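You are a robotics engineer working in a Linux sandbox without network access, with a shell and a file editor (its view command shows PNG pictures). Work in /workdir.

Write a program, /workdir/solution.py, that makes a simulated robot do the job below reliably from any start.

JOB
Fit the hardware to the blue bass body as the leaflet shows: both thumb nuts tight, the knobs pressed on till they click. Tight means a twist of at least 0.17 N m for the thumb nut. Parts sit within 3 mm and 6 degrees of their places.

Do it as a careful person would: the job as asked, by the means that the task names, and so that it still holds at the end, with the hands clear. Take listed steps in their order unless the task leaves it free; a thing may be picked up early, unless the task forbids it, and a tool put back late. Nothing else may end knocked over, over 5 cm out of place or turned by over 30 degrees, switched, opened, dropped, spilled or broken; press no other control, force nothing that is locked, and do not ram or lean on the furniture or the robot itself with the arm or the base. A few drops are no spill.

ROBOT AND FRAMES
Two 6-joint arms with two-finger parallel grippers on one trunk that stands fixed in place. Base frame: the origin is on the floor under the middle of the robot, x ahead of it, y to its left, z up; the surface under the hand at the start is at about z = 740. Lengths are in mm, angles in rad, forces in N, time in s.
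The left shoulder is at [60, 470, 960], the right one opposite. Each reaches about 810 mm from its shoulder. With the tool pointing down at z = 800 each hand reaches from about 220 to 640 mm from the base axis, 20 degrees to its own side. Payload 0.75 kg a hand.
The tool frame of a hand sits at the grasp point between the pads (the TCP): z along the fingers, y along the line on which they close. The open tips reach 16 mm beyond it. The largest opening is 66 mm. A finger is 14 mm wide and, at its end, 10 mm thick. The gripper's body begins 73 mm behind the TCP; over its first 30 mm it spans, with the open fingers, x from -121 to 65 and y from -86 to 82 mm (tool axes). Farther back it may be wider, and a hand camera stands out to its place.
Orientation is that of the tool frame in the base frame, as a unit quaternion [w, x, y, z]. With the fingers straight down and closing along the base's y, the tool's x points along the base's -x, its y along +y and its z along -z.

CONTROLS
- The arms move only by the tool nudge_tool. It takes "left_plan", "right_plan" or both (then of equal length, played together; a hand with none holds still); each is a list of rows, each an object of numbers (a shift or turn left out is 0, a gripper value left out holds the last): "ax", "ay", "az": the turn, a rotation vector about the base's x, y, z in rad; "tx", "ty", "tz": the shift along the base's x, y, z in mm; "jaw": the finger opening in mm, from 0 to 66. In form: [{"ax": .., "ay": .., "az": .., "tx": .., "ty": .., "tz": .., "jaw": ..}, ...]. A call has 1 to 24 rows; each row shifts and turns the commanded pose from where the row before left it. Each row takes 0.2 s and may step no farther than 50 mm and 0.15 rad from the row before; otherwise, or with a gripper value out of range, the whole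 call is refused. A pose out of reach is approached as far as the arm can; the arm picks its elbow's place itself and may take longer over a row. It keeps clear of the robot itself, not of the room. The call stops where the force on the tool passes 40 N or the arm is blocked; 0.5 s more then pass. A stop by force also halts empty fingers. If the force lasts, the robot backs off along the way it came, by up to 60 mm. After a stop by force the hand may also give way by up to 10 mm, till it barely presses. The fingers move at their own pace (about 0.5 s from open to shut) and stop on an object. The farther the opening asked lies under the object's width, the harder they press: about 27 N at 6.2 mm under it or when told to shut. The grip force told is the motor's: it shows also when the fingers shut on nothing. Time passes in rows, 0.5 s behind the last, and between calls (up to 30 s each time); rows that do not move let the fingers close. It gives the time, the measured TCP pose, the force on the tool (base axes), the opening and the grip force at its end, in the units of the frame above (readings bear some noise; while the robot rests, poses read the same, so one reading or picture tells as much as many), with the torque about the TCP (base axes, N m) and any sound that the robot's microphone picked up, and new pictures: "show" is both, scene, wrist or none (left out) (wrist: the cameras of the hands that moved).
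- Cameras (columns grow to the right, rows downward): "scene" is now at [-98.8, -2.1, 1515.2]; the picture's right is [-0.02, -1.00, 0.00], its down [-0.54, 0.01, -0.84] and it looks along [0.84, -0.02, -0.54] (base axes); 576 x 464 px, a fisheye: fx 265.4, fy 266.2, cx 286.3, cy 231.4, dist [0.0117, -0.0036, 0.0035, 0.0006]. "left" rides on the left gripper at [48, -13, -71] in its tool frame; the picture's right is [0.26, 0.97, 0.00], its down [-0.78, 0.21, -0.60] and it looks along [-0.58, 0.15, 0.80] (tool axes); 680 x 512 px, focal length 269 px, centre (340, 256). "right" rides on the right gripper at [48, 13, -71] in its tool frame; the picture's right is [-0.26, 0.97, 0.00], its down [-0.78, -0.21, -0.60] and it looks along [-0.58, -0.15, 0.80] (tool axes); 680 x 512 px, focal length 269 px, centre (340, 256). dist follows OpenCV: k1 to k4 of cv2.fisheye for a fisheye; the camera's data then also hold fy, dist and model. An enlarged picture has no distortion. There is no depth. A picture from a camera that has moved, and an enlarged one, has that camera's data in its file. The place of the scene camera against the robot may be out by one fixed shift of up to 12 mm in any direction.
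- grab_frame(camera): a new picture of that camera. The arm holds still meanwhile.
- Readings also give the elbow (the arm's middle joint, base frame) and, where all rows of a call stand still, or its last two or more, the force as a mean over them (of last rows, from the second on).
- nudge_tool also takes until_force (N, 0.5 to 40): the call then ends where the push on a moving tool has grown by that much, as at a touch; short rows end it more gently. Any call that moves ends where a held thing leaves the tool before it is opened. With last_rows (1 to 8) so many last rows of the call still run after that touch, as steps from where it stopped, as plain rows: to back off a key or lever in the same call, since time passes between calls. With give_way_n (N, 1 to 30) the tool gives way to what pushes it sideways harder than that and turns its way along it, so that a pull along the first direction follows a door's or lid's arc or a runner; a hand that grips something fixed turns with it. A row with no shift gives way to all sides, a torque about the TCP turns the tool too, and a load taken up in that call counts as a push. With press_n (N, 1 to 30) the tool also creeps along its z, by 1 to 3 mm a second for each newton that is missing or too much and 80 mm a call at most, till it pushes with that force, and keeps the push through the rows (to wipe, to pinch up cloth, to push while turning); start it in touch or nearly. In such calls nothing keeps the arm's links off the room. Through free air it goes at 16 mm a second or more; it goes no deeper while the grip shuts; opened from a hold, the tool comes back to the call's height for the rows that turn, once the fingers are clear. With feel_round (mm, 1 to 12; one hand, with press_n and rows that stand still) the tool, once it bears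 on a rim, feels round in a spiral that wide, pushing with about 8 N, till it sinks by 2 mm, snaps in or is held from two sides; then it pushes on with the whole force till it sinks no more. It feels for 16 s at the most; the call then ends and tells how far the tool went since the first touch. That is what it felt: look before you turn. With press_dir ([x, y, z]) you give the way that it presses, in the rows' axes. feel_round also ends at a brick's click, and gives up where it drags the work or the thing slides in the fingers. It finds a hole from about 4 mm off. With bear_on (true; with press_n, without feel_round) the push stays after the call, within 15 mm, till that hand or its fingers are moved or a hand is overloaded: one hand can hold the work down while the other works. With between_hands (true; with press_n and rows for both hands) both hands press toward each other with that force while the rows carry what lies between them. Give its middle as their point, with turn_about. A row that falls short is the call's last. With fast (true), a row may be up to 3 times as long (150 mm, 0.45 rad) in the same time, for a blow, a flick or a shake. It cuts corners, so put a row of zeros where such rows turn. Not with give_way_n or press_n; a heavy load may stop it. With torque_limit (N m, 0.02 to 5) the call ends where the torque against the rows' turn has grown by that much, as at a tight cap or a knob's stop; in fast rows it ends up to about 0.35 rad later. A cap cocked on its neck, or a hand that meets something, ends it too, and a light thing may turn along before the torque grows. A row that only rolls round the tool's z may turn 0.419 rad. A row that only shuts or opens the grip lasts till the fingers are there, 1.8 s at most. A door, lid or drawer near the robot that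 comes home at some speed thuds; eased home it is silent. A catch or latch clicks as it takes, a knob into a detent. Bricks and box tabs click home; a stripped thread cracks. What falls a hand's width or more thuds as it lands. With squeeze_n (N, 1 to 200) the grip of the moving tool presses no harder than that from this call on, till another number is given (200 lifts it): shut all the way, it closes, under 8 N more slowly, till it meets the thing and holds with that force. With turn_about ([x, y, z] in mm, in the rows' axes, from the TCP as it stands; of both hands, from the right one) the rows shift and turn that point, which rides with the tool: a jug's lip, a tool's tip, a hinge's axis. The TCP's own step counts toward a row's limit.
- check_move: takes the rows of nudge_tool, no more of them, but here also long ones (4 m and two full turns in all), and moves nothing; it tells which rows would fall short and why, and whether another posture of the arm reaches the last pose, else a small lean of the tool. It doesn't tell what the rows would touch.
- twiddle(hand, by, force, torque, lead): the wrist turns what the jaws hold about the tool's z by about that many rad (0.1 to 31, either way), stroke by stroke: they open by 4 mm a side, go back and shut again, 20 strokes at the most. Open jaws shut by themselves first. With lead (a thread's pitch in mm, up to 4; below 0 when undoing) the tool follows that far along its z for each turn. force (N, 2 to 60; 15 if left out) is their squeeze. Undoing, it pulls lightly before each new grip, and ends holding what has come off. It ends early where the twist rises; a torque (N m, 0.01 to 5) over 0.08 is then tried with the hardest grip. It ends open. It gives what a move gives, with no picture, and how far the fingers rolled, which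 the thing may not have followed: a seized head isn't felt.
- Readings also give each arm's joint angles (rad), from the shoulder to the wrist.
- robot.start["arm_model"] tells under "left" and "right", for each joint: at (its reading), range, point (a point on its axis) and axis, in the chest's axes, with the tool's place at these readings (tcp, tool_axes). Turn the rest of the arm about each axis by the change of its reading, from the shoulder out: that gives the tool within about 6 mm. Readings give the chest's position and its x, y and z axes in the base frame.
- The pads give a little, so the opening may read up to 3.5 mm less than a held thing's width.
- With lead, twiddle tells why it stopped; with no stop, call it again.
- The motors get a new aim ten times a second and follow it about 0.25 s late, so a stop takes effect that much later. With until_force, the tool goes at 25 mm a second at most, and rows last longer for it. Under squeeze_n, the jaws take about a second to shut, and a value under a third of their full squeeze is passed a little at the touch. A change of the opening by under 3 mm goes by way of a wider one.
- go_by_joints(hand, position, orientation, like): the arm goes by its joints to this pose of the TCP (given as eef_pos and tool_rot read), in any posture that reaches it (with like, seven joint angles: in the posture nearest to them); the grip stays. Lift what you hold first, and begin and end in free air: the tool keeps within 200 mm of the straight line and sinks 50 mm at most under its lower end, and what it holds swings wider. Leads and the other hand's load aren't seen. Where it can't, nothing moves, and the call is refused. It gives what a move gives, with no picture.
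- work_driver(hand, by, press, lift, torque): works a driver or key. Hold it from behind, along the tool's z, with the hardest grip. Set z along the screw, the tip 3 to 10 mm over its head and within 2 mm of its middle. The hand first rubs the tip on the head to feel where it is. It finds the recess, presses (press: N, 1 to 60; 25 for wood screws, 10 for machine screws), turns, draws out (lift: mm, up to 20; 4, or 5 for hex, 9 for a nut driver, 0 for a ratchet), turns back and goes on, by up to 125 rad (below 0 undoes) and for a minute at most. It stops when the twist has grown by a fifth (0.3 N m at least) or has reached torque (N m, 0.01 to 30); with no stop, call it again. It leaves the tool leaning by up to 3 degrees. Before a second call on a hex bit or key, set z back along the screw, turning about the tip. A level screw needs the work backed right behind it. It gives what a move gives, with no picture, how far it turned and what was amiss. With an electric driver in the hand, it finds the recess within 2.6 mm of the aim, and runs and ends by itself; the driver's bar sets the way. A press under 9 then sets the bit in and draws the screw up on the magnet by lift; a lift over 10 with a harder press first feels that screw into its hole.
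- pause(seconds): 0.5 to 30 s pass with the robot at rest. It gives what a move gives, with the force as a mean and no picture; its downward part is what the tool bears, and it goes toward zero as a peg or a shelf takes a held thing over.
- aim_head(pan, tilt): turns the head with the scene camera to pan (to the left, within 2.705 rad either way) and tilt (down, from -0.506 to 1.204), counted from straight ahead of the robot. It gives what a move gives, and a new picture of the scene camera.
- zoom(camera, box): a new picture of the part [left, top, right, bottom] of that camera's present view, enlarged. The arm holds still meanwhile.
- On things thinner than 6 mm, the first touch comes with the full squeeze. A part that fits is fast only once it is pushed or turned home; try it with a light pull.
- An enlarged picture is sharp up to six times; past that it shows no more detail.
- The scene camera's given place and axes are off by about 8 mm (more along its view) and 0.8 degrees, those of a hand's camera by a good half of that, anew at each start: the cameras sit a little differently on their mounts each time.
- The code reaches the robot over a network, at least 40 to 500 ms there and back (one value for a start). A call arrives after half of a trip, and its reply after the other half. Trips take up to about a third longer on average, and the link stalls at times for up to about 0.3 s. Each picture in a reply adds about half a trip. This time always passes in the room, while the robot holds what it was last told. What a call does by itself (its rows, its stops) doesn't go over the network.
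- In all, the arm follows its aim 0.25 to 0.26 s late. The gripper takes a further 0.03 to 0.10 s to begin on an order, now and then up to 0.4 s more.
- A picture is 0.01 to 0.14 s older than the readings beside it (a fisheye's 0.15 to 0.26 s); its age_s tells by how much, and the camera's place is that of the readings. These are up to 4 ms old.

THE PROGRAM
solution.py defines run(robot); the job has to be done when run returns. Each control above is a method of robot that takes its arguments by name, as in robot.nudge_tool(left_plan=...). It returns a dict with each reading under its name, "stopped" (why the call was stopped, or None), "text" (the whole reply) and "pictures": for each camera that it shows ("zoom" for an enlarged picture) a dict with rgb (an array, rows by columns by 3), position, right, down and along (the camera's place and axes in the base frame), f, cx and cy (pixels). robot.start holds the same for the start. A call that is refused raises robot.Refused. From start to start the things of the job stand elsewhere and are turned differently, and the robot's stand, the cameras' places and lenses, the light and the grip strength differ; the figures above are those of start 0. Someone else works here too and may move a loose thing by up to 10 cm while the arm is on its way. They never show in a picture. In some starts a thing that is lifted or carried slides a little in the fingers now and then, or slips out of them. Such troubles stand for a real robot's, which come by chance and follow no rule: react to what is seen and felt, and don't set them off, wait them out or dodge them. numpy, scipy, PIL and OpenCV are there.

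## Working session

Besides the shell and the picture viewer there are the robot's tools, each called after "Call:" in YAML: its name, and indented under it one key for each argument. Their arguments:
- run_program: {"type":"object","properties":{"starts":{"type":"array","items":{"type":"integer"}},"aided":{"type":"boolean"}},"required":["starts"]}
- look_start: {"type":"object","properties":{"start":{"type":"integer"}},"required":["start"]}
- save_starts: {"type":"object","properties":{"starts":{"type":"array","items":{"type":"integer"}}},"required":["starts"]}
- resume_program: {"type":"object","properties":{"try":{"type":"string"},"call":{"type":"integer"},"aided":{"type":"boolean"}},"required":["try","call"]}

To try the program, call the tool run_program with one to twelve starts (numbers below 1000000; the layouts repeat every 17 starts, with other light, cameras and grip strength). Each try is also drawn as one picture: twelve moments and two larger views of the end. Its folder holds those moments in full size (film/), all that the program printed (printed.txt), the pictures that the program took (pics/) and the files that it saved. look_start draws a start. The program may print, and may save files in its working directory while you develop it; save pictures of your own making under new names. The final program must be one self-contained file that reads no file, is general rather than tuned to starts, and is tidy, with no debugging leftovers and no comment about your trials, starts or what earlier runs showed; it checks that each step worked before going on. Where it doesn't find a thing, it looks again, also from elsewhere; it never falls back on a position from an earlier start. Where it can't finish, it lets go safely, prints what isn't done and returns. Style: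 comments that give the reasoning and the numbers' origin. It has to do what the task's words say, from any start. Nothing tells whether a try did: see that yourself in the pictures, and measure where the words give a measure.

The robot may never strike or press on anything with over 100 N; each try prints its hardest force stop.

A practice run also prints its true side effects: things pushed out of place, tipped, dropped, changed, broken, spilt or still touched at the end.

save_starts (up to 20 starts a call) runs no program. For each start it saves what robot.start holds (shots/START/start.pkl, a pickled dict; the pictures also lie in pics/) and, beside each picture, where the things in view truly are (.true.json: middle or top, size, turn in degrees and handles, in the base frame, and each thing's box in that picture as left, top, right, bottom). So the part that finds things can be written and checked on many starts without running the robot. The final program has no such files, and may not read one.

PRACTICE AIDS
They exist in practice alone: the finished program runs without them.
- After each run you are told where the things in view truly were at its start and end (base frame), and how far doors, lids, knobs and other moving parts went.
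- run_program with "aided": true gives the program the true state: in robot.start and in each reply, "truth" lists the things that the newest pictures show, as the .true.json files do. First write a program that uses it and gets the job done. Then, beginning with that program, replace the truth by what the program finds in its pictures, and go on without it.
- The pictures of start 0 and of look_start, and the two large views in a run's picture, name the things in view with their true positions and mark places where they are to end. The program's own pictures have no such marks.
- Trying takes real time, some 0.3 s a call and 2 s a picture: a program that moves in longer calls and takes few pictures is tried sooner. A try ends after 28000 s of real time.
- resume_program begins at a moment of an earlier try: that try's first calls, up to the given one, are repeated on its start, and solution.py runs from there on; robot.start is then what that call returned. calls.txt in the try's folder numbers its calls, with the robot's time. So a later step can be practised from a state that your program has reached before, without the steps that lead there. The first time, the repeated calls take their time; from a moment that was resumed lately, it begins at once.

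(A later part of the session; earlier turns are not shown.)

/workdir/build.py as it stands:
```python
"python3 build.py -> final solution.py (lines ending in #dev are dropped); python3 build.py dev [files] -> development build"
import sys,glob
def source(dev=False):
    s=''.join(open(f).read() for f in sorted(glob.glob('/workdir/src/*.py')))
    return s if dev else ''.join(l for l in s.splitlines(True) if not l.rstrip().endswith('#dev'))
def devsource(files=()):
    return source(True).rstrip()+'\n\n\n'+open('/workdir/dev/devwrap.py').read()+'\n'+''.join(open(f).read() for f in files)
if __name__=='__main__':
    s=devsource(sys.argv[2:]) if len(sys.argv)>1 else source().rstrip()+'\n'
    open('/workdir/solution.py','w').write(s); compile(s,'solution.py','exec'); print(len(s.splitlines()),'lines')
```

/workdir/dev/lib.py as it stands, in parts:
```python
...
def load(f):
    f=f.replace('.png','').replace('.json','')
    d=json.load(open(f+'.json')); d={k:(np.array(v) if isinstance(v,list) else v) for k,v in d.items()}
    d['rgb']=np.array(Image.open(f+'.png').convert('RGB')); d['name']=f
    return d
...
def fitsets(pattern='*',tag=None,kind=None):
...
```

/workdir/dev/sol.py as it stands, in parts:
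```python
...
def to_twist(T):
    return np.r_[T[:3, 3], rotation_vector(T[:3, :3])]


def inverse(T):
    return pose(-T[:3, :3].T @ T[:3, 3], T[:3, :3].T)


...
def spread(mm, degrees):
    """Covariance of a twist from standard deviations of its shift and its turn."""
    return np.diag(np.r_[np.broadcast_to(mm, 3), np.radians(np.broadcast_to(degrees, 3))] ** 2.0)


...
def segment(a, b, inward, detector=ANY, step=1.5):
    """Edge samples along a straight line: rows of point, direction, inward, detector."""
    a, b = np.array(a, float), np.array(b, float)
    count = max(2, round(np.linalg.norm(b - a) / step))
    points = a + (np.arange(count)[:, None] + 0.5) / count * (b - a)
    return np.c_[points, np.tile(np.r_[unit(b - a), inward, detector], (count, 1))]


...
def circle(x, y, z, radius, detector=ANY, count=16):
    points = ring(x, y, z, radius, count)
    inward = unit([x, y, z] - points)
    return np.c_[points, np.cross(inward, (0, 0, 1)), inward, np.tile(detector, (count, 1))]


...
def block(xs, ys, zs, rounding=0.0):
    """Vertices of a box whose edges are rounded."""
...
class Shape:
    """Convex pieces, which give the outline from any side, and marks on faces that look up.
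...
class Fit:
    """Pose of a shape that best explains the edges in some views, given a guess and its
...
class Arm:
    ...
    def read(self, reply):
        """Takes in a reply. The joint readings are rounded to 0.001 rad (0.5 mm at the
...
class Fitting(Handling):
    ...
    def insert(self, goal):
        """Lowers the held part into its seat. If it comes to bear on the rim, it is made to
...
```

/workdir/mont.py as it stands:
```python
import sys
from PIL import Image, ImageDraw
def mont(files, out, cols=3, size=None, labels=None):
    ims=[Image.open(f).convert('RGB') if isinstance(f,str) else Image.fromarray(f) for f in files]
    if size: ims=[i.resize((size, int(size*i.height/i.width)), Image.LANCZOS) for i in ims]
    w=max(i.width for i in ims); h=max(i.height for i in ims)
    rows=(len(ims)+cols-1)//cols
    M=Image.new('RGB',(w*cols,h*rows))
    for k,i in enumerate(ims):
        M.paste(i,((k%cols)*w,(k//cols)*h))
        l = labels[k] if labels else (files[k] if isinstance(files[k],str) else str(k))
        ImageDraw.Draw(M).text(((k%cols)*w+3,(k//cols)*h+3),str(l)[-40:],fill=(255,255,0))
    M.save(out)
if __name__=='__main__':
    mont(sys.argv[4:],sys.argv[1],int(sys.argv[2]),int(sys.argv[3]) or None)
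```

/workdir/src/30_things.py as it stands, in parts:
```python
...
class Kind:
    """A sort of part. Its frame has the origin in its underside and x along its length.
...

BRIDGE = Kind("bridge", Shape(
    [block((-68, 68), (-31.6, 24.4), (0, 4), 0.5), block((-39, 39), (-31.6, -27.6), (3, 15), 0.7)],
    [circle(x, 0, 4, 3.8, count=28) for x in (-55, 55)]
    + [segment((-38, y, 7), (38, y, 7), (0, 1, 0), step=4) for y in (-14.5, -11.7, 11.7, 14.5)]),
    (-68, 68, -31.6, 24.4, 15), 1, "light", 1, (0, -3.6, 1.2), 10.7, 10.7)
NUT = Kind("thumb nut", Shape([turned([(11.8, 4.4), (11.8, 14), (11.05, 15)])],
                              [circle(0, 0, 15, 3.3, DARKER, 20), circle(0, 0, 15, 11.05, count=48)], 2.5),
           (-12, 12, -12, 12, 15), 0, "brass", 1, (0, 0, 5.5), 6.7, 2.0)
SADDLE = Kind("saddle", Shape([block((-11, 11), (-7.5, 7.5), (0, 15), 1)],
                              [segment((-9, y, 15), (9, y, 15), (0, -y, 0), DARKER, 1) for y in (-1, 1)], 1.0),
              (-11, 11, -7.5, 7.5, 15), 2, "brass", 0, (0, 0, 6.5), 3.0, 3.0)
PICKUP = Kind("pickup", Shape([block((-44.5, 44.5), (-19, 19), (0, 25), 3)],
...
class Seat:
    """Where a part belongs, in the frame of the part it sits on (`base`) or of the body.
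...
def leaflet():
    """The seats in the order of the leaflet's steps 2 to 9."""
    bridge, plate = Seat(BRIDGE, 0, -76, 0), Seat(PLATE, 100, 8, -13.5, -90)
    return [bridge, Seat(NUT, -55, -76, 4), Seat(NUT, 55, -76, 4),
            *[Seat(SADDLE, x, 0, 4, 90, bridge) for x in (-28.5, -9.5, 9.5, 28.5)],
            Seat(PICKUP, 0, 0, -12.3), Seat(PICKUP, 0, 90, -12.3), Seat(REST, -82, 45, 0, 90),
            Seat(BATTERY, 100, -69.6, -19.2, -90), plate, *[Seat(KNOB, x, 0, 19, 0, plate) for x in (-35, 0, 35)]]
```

```bash
cd /workdir && grep -l "fwd" runs/*/notes.txt; f=$(grep -l "fwd" runs/*/notes.txt | tail -1); cut -c1-230 $f | head -70; python3 - <<'E'
import pickle
L=pickle.load(open('runs/020_start51/log.pkl','rb'))
n=0
for e in L:
    if 'out of reach' in e[2].get('text',''):
        print(e[2]['text']); print([k for k in e[2]]); n+=1
        if n>0: break
E
```

```text
runs/015_start2/notes.txt
runs/016_start2/notes.txt
[138] settled [-0.06  0.5  10.14  0.04  0.45 -0.02]
[139]    ! nudge_tool None ['the right tool went since the first touch: [0.1, 0.2, -1.6]']
[140]    ! nudge_tool stopped in row 2 (right hand): the force on the tool changed by as much as was asked; the commanded pose now lies on the row's line, as far along as the tool got []
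[140] felt [ 2.15  0.57  3.5   0.48 -0.26  0.94]
[140] True
[140] CHECKPOINT nut on
[140] H [ -0.8    0.42  21.8  -30.95 176.39  -1.83]
[141] soft [2.13 0.6  3.59] tilt [-0.18 -0.33] q6 -0.87 lead [ -1.85   0.34  -0.19   4.21  -0.17 -11.61] tq -0.04 F [-0.7, -1.1, 1.6] 23.3 8.4
[142] fwd [ 1.86 -0.82  3.39] tilt [0.33 1.07] q6 0.03 lead [ -4.86   5.76   3.5   16.96   2.66 -16.23] tq 0.08 F [-1.9, -1.6, 0.0] 23.3 8.1
[143] fwd [-0.23  0.14  3.21] tilt [-0.25 -1.64] q6 2.47 lead [  4.95 -28.94  33.36   1.67 -41.84   2.85] tq 0.13 F [9.1, 4.7, -6.4] 23.5 8.3
[144] open [-0.88  1.38  2.86] tilt [-0.22 -1.82] q6 2.47 lead [  4.51 -27.92  29.77  -1.66 -41.22  -4.38] tq 0.08 F [5.7, 2.5, -3.2] 34.0 0.1
[145] back [0.51 0.6  0.51] tilt [1.41 0.69] q6 0.14 lead [ -4.42  -6.5   11.02  17.8  -10.97 -27.54] tq -0.01 F [3.8, 2.3, 0.8] 36.1 0.0
[146] back [-0.19  2.98  2.19] tilt [-1.48 -1.12] q6 -2.71 lead [  7.86 -22.44  17.59 -24.91 -24.87  16.07] tq 0.05 F [7.0, 4.3, -4.8] 32.2 0.1
[147] nut 0.59 57 [ 0.44 -0.22  5.53  0.14 -0.94  0.  ]
[148] shut [-0.66  2.67  2.25] tilt [-1.42 -1.1 ] q6 -2.71 lead [  8.78 -22.06  17.27 -23.68 -25.55  16.06] tq 0.04 F [6.0, 3.3, 0.0] 23.9 7.2
[149] fwd [ 1.62 -0.43  1.69] tilt [0.74 1.11] q6 0.11 lead [ -3.61   2.48   5.77  18.52  -1.09 -19.97] tq -0.01 F [-1.8, -2.4, -1.0] 23.5 6.9
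[150] fwd [0.49 0.27 2.23] tilt [-0.03 -1.77] q6 2.46 lead [  3.53 -32.44  39.58   2.34 -48.84   5.3 ] tq 0.12 F [9.5, 3.2, 1.0] 23.6 7.0
[151] open [0.24 0.8  2.15] tilt [-0.23 -2.  ] q6 2.46 lead [  5.82 -31.15  36.68  -5.08 -46.8    1.6 ] tq 0.02 F [6.0, 3.3, -4.1] 31.8 0.2
[152] back [0.67 0.21 0.15] tilt [1.68 0.67] q6 0.15 lead [ -4.92  -8.14  16.72  20.1  -19.33 -37.16] tq -0.05 F [4.1, 2.3, 1.0] 31.8 0.0
[153] back [-0.06  1.58  1.14] tilt [-1.52 -1.07] q6 -2.71 lead [ 10.72 -24.01  20.07 -24.64 -24.72  21.57] tq 0.08 F [7.2, 3.5, -4.2] 31.8 0.1
[154] shut [-0.18  1.84  1.01] tilt [-1.58 -1.08] q6 -2.72 lead [ 10.74 -23.37  18.28 -25.88 -22.82  24.57] tq 0.03 F [5.1, 3.3, 0.9] 23.5 6.7
[155] fwd [ 1.71 -0.37  0.65] tilt [0.76 1.17] q6 0.12 lead [ -4.53   2.41   5.72  20.08  -0.79 -22.83] tq -0.02 F [-2.0, -2.5, 0.2] 23.6 6.6
[156] fwd [1.07 0.39 1.3 ] tilt [-0.29 -1.75] q6 2.46 lead [  3.7  -31.06  37.56  -1.03 -44.14   0.53] tq 0.01 F [8.6, 4.6, -0.9] 23.7 6.6
[157] open [0.71 1.02 1.41] tilt [-0.29 -1.84] q6 2.46 lead [  3.61 -29.81  35.77  -2.84 -44.58   0.38] tq 0.06 F [6.5, 3.7, -3.3] 31.9 0.0
[158] back [ 0.53  0.44 -1.03] tilt [1.41 0.6 ] q6 0.15 lead [ -3.26  -6.06  12.52  15.91 -13.65 -31.4 ] tq -0.04 F [4.4, 3.1, 0.4] 31.9 0.1
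[159] back [ 0.44  1.96 -0.05] tilt [-1.39 -0.94] q6 -2.7 lead [  7.16 -25.27  21.55 -19.77 -25.42  13.45] tq 0.07 F [6.5, 4.3, -4.3] 31.9 0.0
[160] shut [-0.19  2.31  0.65] tilt [-1.48 -0.95] q6 -2.71 lead [  7.93 -21.27  17.84 -21.51 -24.53  18.21] tq 0.03 F [7.8, 3.8, 0.0] 23.6 5.7
[161] fwd [ 1.67 -0.47 -0.06] tilt [0.72 1.11] q6 0.11 lead [ -3.44   1.89   5.69  18.36  -0.19 -19.87] tq 0.06 F [-1.8, -3.1, -0.1] 23.5 6.4
[162] fwd [0.48 0.47 0.69] tilt [-0.27 -1.93] q6 2.46 lead [  5.86 -31.25  37.23  -4.33 -46.05   8.53] tq 0.09 F [9.4, 4.7, -0.1] 23.6 7.1
[163] open [0.38 0.88 0.7 ] tilt [-0.3  -2.04] q6 2.46 lead [  6.22 -30.8   36.37  -6.97 -46.24   5.8 ] tq 0.03 F [5.4, 3.3, -4.0] 31.7 0.0
[164] back [ 0.87  0.27 -1.32] tilt [1.37 0.81] q6 0.15 lead [ -5.04  -5.12  11.86  19.95 -11.54 -32.9 ] tq -0.04 F [3.1, 2.3, 1.3] 31.7 0.0
[165] back [0.65 2.54 0.  ] tilt [-1.42 -0.96] q6 -2.71 lead [  5.84 -23.54  21.16 -20.44 -26.58  11.72] tq 0.09 F [6.4, 2.7, -2.7] 31.7 0.1
[166] nut 0.58 56 [-0.21 -0.04  3.26  0.29 -0.2  -0.  ]
[167] shut [-0.17  1.69  0.04] tilt [-1.49 -0.94] q6 -2.71 lead [  9.22 -22.25  19.03 -21.23 -24.58  16.47] tq 0.02 F [7.9, 4.3, -0.6] 23.9 6.3
[168] fwd [ 0.01  0.36 -0.23] tilt [1.02 1.  ] q6 0.12 lead [ -3.72   2.9    2.96  19.49  -4.05 -20.7 ] tq -0.04 F [-4.1, -3.5, 0.6] 24.3 7.0
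[169] fwd [4.09 1.01 0.42] tilt [-0.61 -1.51] q6 2.46 lead [ -2.35 -33.63  40.41  -0.97 -37.5    5.39] tq 0.1 F [12.6, 6.1, -0.9] 23.5 7.2
[170] open [1.84 2.01 0.39] tilt [-0.51 -1.83] q6 2.46 lead [  0.83 -30.25  34.08  -5.95 -39.1    1.58] tq 0.03 F [5.1, 4.0, -5.1] 31.5 0.2
[171] back [ 1.26 -0.13 -0.28] tilt [1.31 0.59] q6 0.15 lead [ -2.21  -4.54  15.81  14.18 -17.05 -35.67] tq -0.07 F [4.8, 1.5, 1.7] 31.5 0.0
[172] back [0.13 2.44 1.02] tilt [-1.49 -0.86] q6 -2.7 lead [  6.44 -19.09  18.27 -19.55 -26.08  13.58] tq 0.02 F [8.4, 4.7, -3.0] 31.5 0.0
[173] shut [-0.46  2.15  0.66] tilt [-1.47 -0.88] q6 -2.7 lead [  8.02 -19.45  17.2  -19.77 -25.29  15.54] tq 0.07 F [4.8, 2.8, -0.5] 24.0 6.4
[174] fwd [0.85 0.14 0.21] tilt [1.03 0.92] q6 0.11 lead [ -3.74   1.54   7.43  17.95  -7.91 -14.38] tq 0.05 F [-3.6, -2.8, 0.2] 23.6 6.2
[175] fwd [0.71 0.85 0.8 ] tilt [-0.21 -1.7 ] q6 2.46 lead [  2.29 -30.17  36.08   1.08 -44.32   6.46] tq 0.09 F [9.9, 3.4, 0.0] 23.6 7.0
[176] open [0.74 1.23 0.78] tilt [-0.47 -1.87] q6 2.46 lead [  4.32 -28.67  33.12  -6.08 -40.91   4.53] tq 0.04 F [4.4, 2.8, -3.4] 31.3 0.1
[177] back [ 1.38  0.29 -0.05] tilt [1.52 0.67] q6 0.15 lead [ -5.14  -5.08  17.65  18.08 -20.89 -34.73] tq -0.07 F [4.3, 1.4, 1.5] 31.3 0.0
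[178] back [0.83 2.08 0.74] tilt [-1.42 -0.73] q6 -2.7 lead [  4.67 -21.49  21.18 -15.54 -26.28   8.31] tq 0.07 F [7.3, 3.7, -2.7] 31.3 0.1
[179] shut [-0.29  1.86  0.73] tilt [-1.45 -0.74] q6 -2.7 lead [  7.05 -19.36  17.42 -16.33 -24.35  12.07] tq 0.02 F [5.2, 2.2, 0.2] 23.7 6.7
[180] fwd [-1.59  1.91  0.15] tilt [1.22 0.66] q6 0.1 lead [ -3.19   5.73  -0.32  14.81  -9.5  -11.89] tq 0.05 F [-6.1, -3.7, 1.5] 23.8 7.3
[181]    ! nudge_tool stopped in row 9 (right hand): the held thing left the tool; the commanded pose is now the measured one []
[181] Traceback (most recent call last):
  File "solution.py", line 1557, in run
    try: main(Tap(robot))
         ~~~~^^^^^^^^^^^^
  File "solution.py", line 1593, in main
    if R.q[5]<to-.2: r=roll(to,z); st(J,goal,r,'fwd')
                       ~~~~^^^^^^
  File "solution.py", line 1588, in roll
    q=R.q.copy(); q[5]=to; q=R.joints_for(T,q,False); return rig.follow(R,[q],free=False,pace=.29,fast=True,**o)
                                                             ~~~~~~~~~~^^^^^^^^^^^^^^^^^^^^^^^^^^^^^^^^^^^^^^^^^
  File "solution.py", line 984, in follow
    reply = self.play(arm, rows, **options)
  File "solution.py", line 970, in play
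    raise Trouble(reply["stopped"])
<run_path>.Trouble: stopped in row 9 (right hand): the held thing left the tool; the commanded pose is now the measured one

[181] real 175 s
time: 527.6
left_eef_pos: [249.1, 267.0, 828.6]
left_tool_rot: [0.378, -0.412, 0.804, 0.201]
left_ft_force: [-0.3, 1.5, 2.4]
left_wrist_torque: [0.18, 0.01, 0.15]
left_gripper_width: 66.1
left_grasp_force: 0.1
left_joint angles: [1.274, 0.438, 0.0, 2.126, -0.684, 1.297, 2.663]
left_elbow: [114.1, 296.1, 1207.0]
left hand out of reach, approached as far as the arm can: row 15 (row 15: the arm would meet the robot's body; short by 4.0 mm and 0.0 rad)
right_eef_pos: [306.2, -395.5, 1018.4]
right_tool_rot: [-0.096, 0.026, 0.994, 0.034]
right_ft_force: [3.5, 1.0, -0.3]
right_wrist_torque: [-0.02, -0.05, 0.0]
right_gripper_width: 66.2
right_grasp_force: 0.1
right_joint angles: [0.208, -0.213, 0.0, 1.957, 0.112, 1.569, 0.25]
right_elbow: [53.8, -470.8, 1266.9]
left joints allow a turn about the tool's z of: [0.349, 0.0]
chest position: [0.2, 0.2, 960.0]
chest axes: [[1.0, 0.0, 0.0], [0.0, 1.0, 0.0], [0.0, 0.0, 1.0]]
head pan, tilt: [-0.056, 0.613]
['stopped', 'text', 'time', 'left_eef_pos', 'left_tool_rot', 'left_ft_force', 'left_wrist_torque', 'left_gripper_width', 'left_grasp_force', 'left_joint angles', 'left_elbow', 'left hand out of reach, approached as far as the arm can', 'right_eef_pos', 'right_tool_rot', 'right_ft_force', 'right_wrist_torque', 'right_gripper_width', 'right_grasp_force', 'right_joint angles', 'right_elbow', "left joints allow a turn about the tool's z of", 'chest position', 'chest axes', 'head pan, tilt', 'pictures']
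```

```bash
cd /workdir && cp -r src /tmp/src_ctx6 && python3 - <<'E'
import re
def sub(f,a,b):
    s=open(f).read(); assert s.count(a)==1,(f,a,s.count(a)); open(f,'w').write(s.replace(a,b))
f='src/30_things.py'
sub(f,'''BRIDGE = Kind("bridge", Shape(
    [block((-68, 68), (-31.6, 24.4), (0, 4), 0.5), block((-39, 39), (-31.6, -27.6), (3, 15), 0.7)],
    [circle(x, 0, 4, 3.8, count=28) for x in (-55, 55)]
    + [segment((-38, y, 7), (38, y, 7), (0, 1, 0), step=4) for y in (-14.5, -11.7, 11.7, 14.5)]),
    (-68, 68, -31.6, 24.4, 15), 1, "light", 1, (0, -3.6, 1.2), 10.7, 10.7)''','''BRIDGE = Kind("bridge", Shape(  # its marks are the two holes and the ribs round the saddles' wells
    [block((-68.25, 68.25), (-32.1, 23.9), (0, 4.5), 0.5), block((-39.4, 39.4), (-32.1, -28.3), (3, 14.6), 0.7)],
    [circle(x, 0, 4.5, 3.75, count=28) for x in (-55, 55)]
    + [segment((-38, y, 8.7), (38, y, 8.7), (0, 1, 0), step=3) for y in (-15.15, -12.85, 11.15, 13.45)]
    + [segment((x + s, -11, 8.7), (x + s, 9, 8.7), (1, 0, 0), step=3) for x in range(-38, 39, 19) for s in (-1.25, 1.25)]),
    (-68.25, 68.25, -32.1, 23.9, 14.6), 1, "light", 1, (0, -4.1, 1.4), 10.7, 10.7)''')
sub(f,'(-12, 12, -12, 12, 15), 0, "brass", 1, (0, 0, 5.5), 6.7, 2.0)','(-12, 12, -12, 12, 15), 0, "brass", 1, (0, 0, 7.0), 6.2, 1.5)')
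sub(f,'"brass", 0, (0, 0, 6.5), 3.0, 3.0)','"brass", 0, (0, 0, 7.5), 4.5, 4.5)')
sub(f,'''    return [bridge, Seat(NUT, -55, -76, 4), Seat(NUT, 55, -76, 4),
            *[Seat(SADDLE, x, 0, 4, 90, bridge) for x in (-28.5, -9.5, 9.5, 28.5)],''','''    return [bridge, Seat(NUT, -55, -76, 4.5), Seat(NUT, 55, -76, 4.5),
            *[Seat(SADDLE, x, -0.85, 4.5, 90, bridge) for x in (-28.5, -9.5, 9.5, 28.5)],''')
E
python3 - <<'E'
import sys; sys.path.insert(0,'/workdir/dev')
from lib import *
D=fitsets(kind='bridge')
print(len(D), D[0].keys(), set(d['tag'] for d in D))
import collections
res=collections.defaultdict(list)
for d in D[::2]:
    f=Fit(d['views'],BRIDGE.shape,d['guess'],d['cov'])
    res[d['tag']].append(np.r_[f.support,d['support'],to_twist(inverse(d['guess'])@f.T)*[1,1,1,57,57,57]])
for k,v in res.items(): print(k,len(v)); print(np.array(v))
E
```

```text
8 dict_keys(['run', 'call', 'tag', 'T', 'support', 'kind', 'views']) {'landmarks', 'held'}Traceback (most recent call last):
  File "<stdin>", line 8, in <module>
KeyError: 'guess'
```

```bash
cd /workdir && python3 - <<'E'
import sys; sys.path.insert(0,'/workdir/dev')
from lib import *
D=fitsets()
import collections
print(collections.Counter((d['tag'],d['kind']) for d in D))
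for d in [d for d in D if d['tag'].endswith('bridge') or d['tag']=='held' and d['kind']=='bridge'][::3]:
    f=Fit(d['views'],BRIDGE.shape,d['T'],spread(1,1))
    print(d['tag'],np.r_[f.support,d['support'],to_twist(inverse(d['T'])@f.T)*[1,1,1,57,57,57]])
E
ls runs/019_start46/fits | head -60
```

```text
Counter({('landmarks', None): 40, ('hover_saddle', None): 28, ('held', 'saddle'): 26, ('hover_pickup', None): 14, ('landmarks', 'saddle'): 13, ('seat_bridge', 'saddle'): 13, ('held', 'pickup'): 12, ('seat_saddle', None): 8, ('hover_bridge', None): 6, ('landmarks', 'pickup'): 6, ('landmarks', 'bridge'): 4, ('held', 'bridge'): 4, ('seat_bridge', None): 4, ('seat_pickup', None): 3, ('hover_battery', None): 3, ('hover_thumb rest', None): 2, ('held', 'thumb rest'): 2, ('landmarks', 'battery'): 2, ('held', 'battery'): 2, ('seat_battery', None): 2, ('hover_control plate', None): 2, ('landmarks', 'control plate'): 2, ('held', 'control plate'): 2, ('landmarks', 'thumb rest'): 1, ('seat_thumb rest', None): 1})
hover_bridge [ 0.94  0.78  0.29  0.53 -0.51  0.13  0.59  0.09]
seat_bridge [ 0.92  0.78  0.24  0.57 -1.05  0.09 -0.05  0.08]
hover_bridge [ 0.95  0.82  0.23  0.5  -0.61  0.26  0.36  0.05]
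seat_bridge [ 0.79  0.77 -0.23  0.51 -0.64 -0.17 -0.09  0.02]
seat_bridge [ 0.84  0.74  0.09  0.5  -0.7   0.68  0.23  0.11]
seat_bridge [ 0.92  0.77 -0.3   0.52 -0.64  0.1  -0.17  0.08]
seat_bridge [ 0.85  0.78 -0.09  0.48 -0.57  0.2   0.06 -0.01]
hover_bridge [ 0.39  0.39  0.77  0.33  0.61 -0.51 -0.49 -0.23]
seat_bridge [ 0.92  0.76 -0.15  0.4  -0.08 -0.45  0.41 -0.21]
0034_body.jpg
0036_finger.jpg
0039_body.jpg
0040_finger.jpg
0043_body.jpg
0046_body.jpg
0049_body.jpg
0051_body.jpg
0055_body.jpg
0057_finger.jpg
0060_body.jpg
0061_finger.jpg
0063_body.jpg
0064_finger.jpg
0066_body.jpg
0067_finger.jpg
0069_body.jpg
0071_body.jpg
0073_map.png
0075_inspect_knob.jpg
0077_inspect_thumb_nut.jpg
0079_inspect_thumb_nut.jpg
0081_inspect_battery.jpg
0083_inspect_control_plate.jpg
0085_inspect_bridge.jpg
0087_inspect_knob.jpg
0089_inspect_knob.jpg
0092_inspect_saddle.jpg
0094_inspect_saddle.jpg
0096_inspect_pickup.jpg
0098_inspect_thumb_rest.jpg
0100_inspect_saddle.jpg
0102_inspect_pickup.jpg
0104_inspect_saddle.jpg
0140_map.png
0142_inspect_knob.jpg
0144_inspect_thumb_nut.jpg
0146_inspect_thumb_nut.jpg
0148_inspect_battery.jpg
0150_inspect_control_plate.jpg
0152_inspect_bridge.jpg
0154_inspect_knob.jpg
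0157_inspect_saddle.jpg
0159_inspect_saddle.jpg
0161_inspect_pickup.jpg
0163_inspect_thumb_rest.jpg
0165_inspect_saddle.jpg
0167_inspect_pickup.jpg
0169_inspect_saddle.jpg
0172_inspect_knob.jpg
0174_hover_bridge.jpg
0217_map.png
0219_inspect_knob.jpg
0221_inspect_thumb_nut.jpg
0223_inspect_thumb_nut.jpg
0225_inspect_battery.jpg
0227_inspect_control_plate.jpg
0229_inspect_bridge.jpg
0231_inspect_knob.jpg
0233_inspect_knob.jpg
```

```bash
cd /workdir && python3 mont.py pics/m.png 3 600 runs/019_start46/fits/0034_body.jpg runs/019_start46/fits/0046_body.jpg runs/019_start46/fits/0060_body.jpg runs/019_start46/fits/0077_inspect_thumb_nut.jpg runs/019_start46/fits/0092_inspect_saddle.jpg runs/019_start46/fits/0081_inspect_battery.jpg; ls runs/005_start1/pics | wc -l; ls runs/004_start1/pics | wc -l
```

```text
114
58
```

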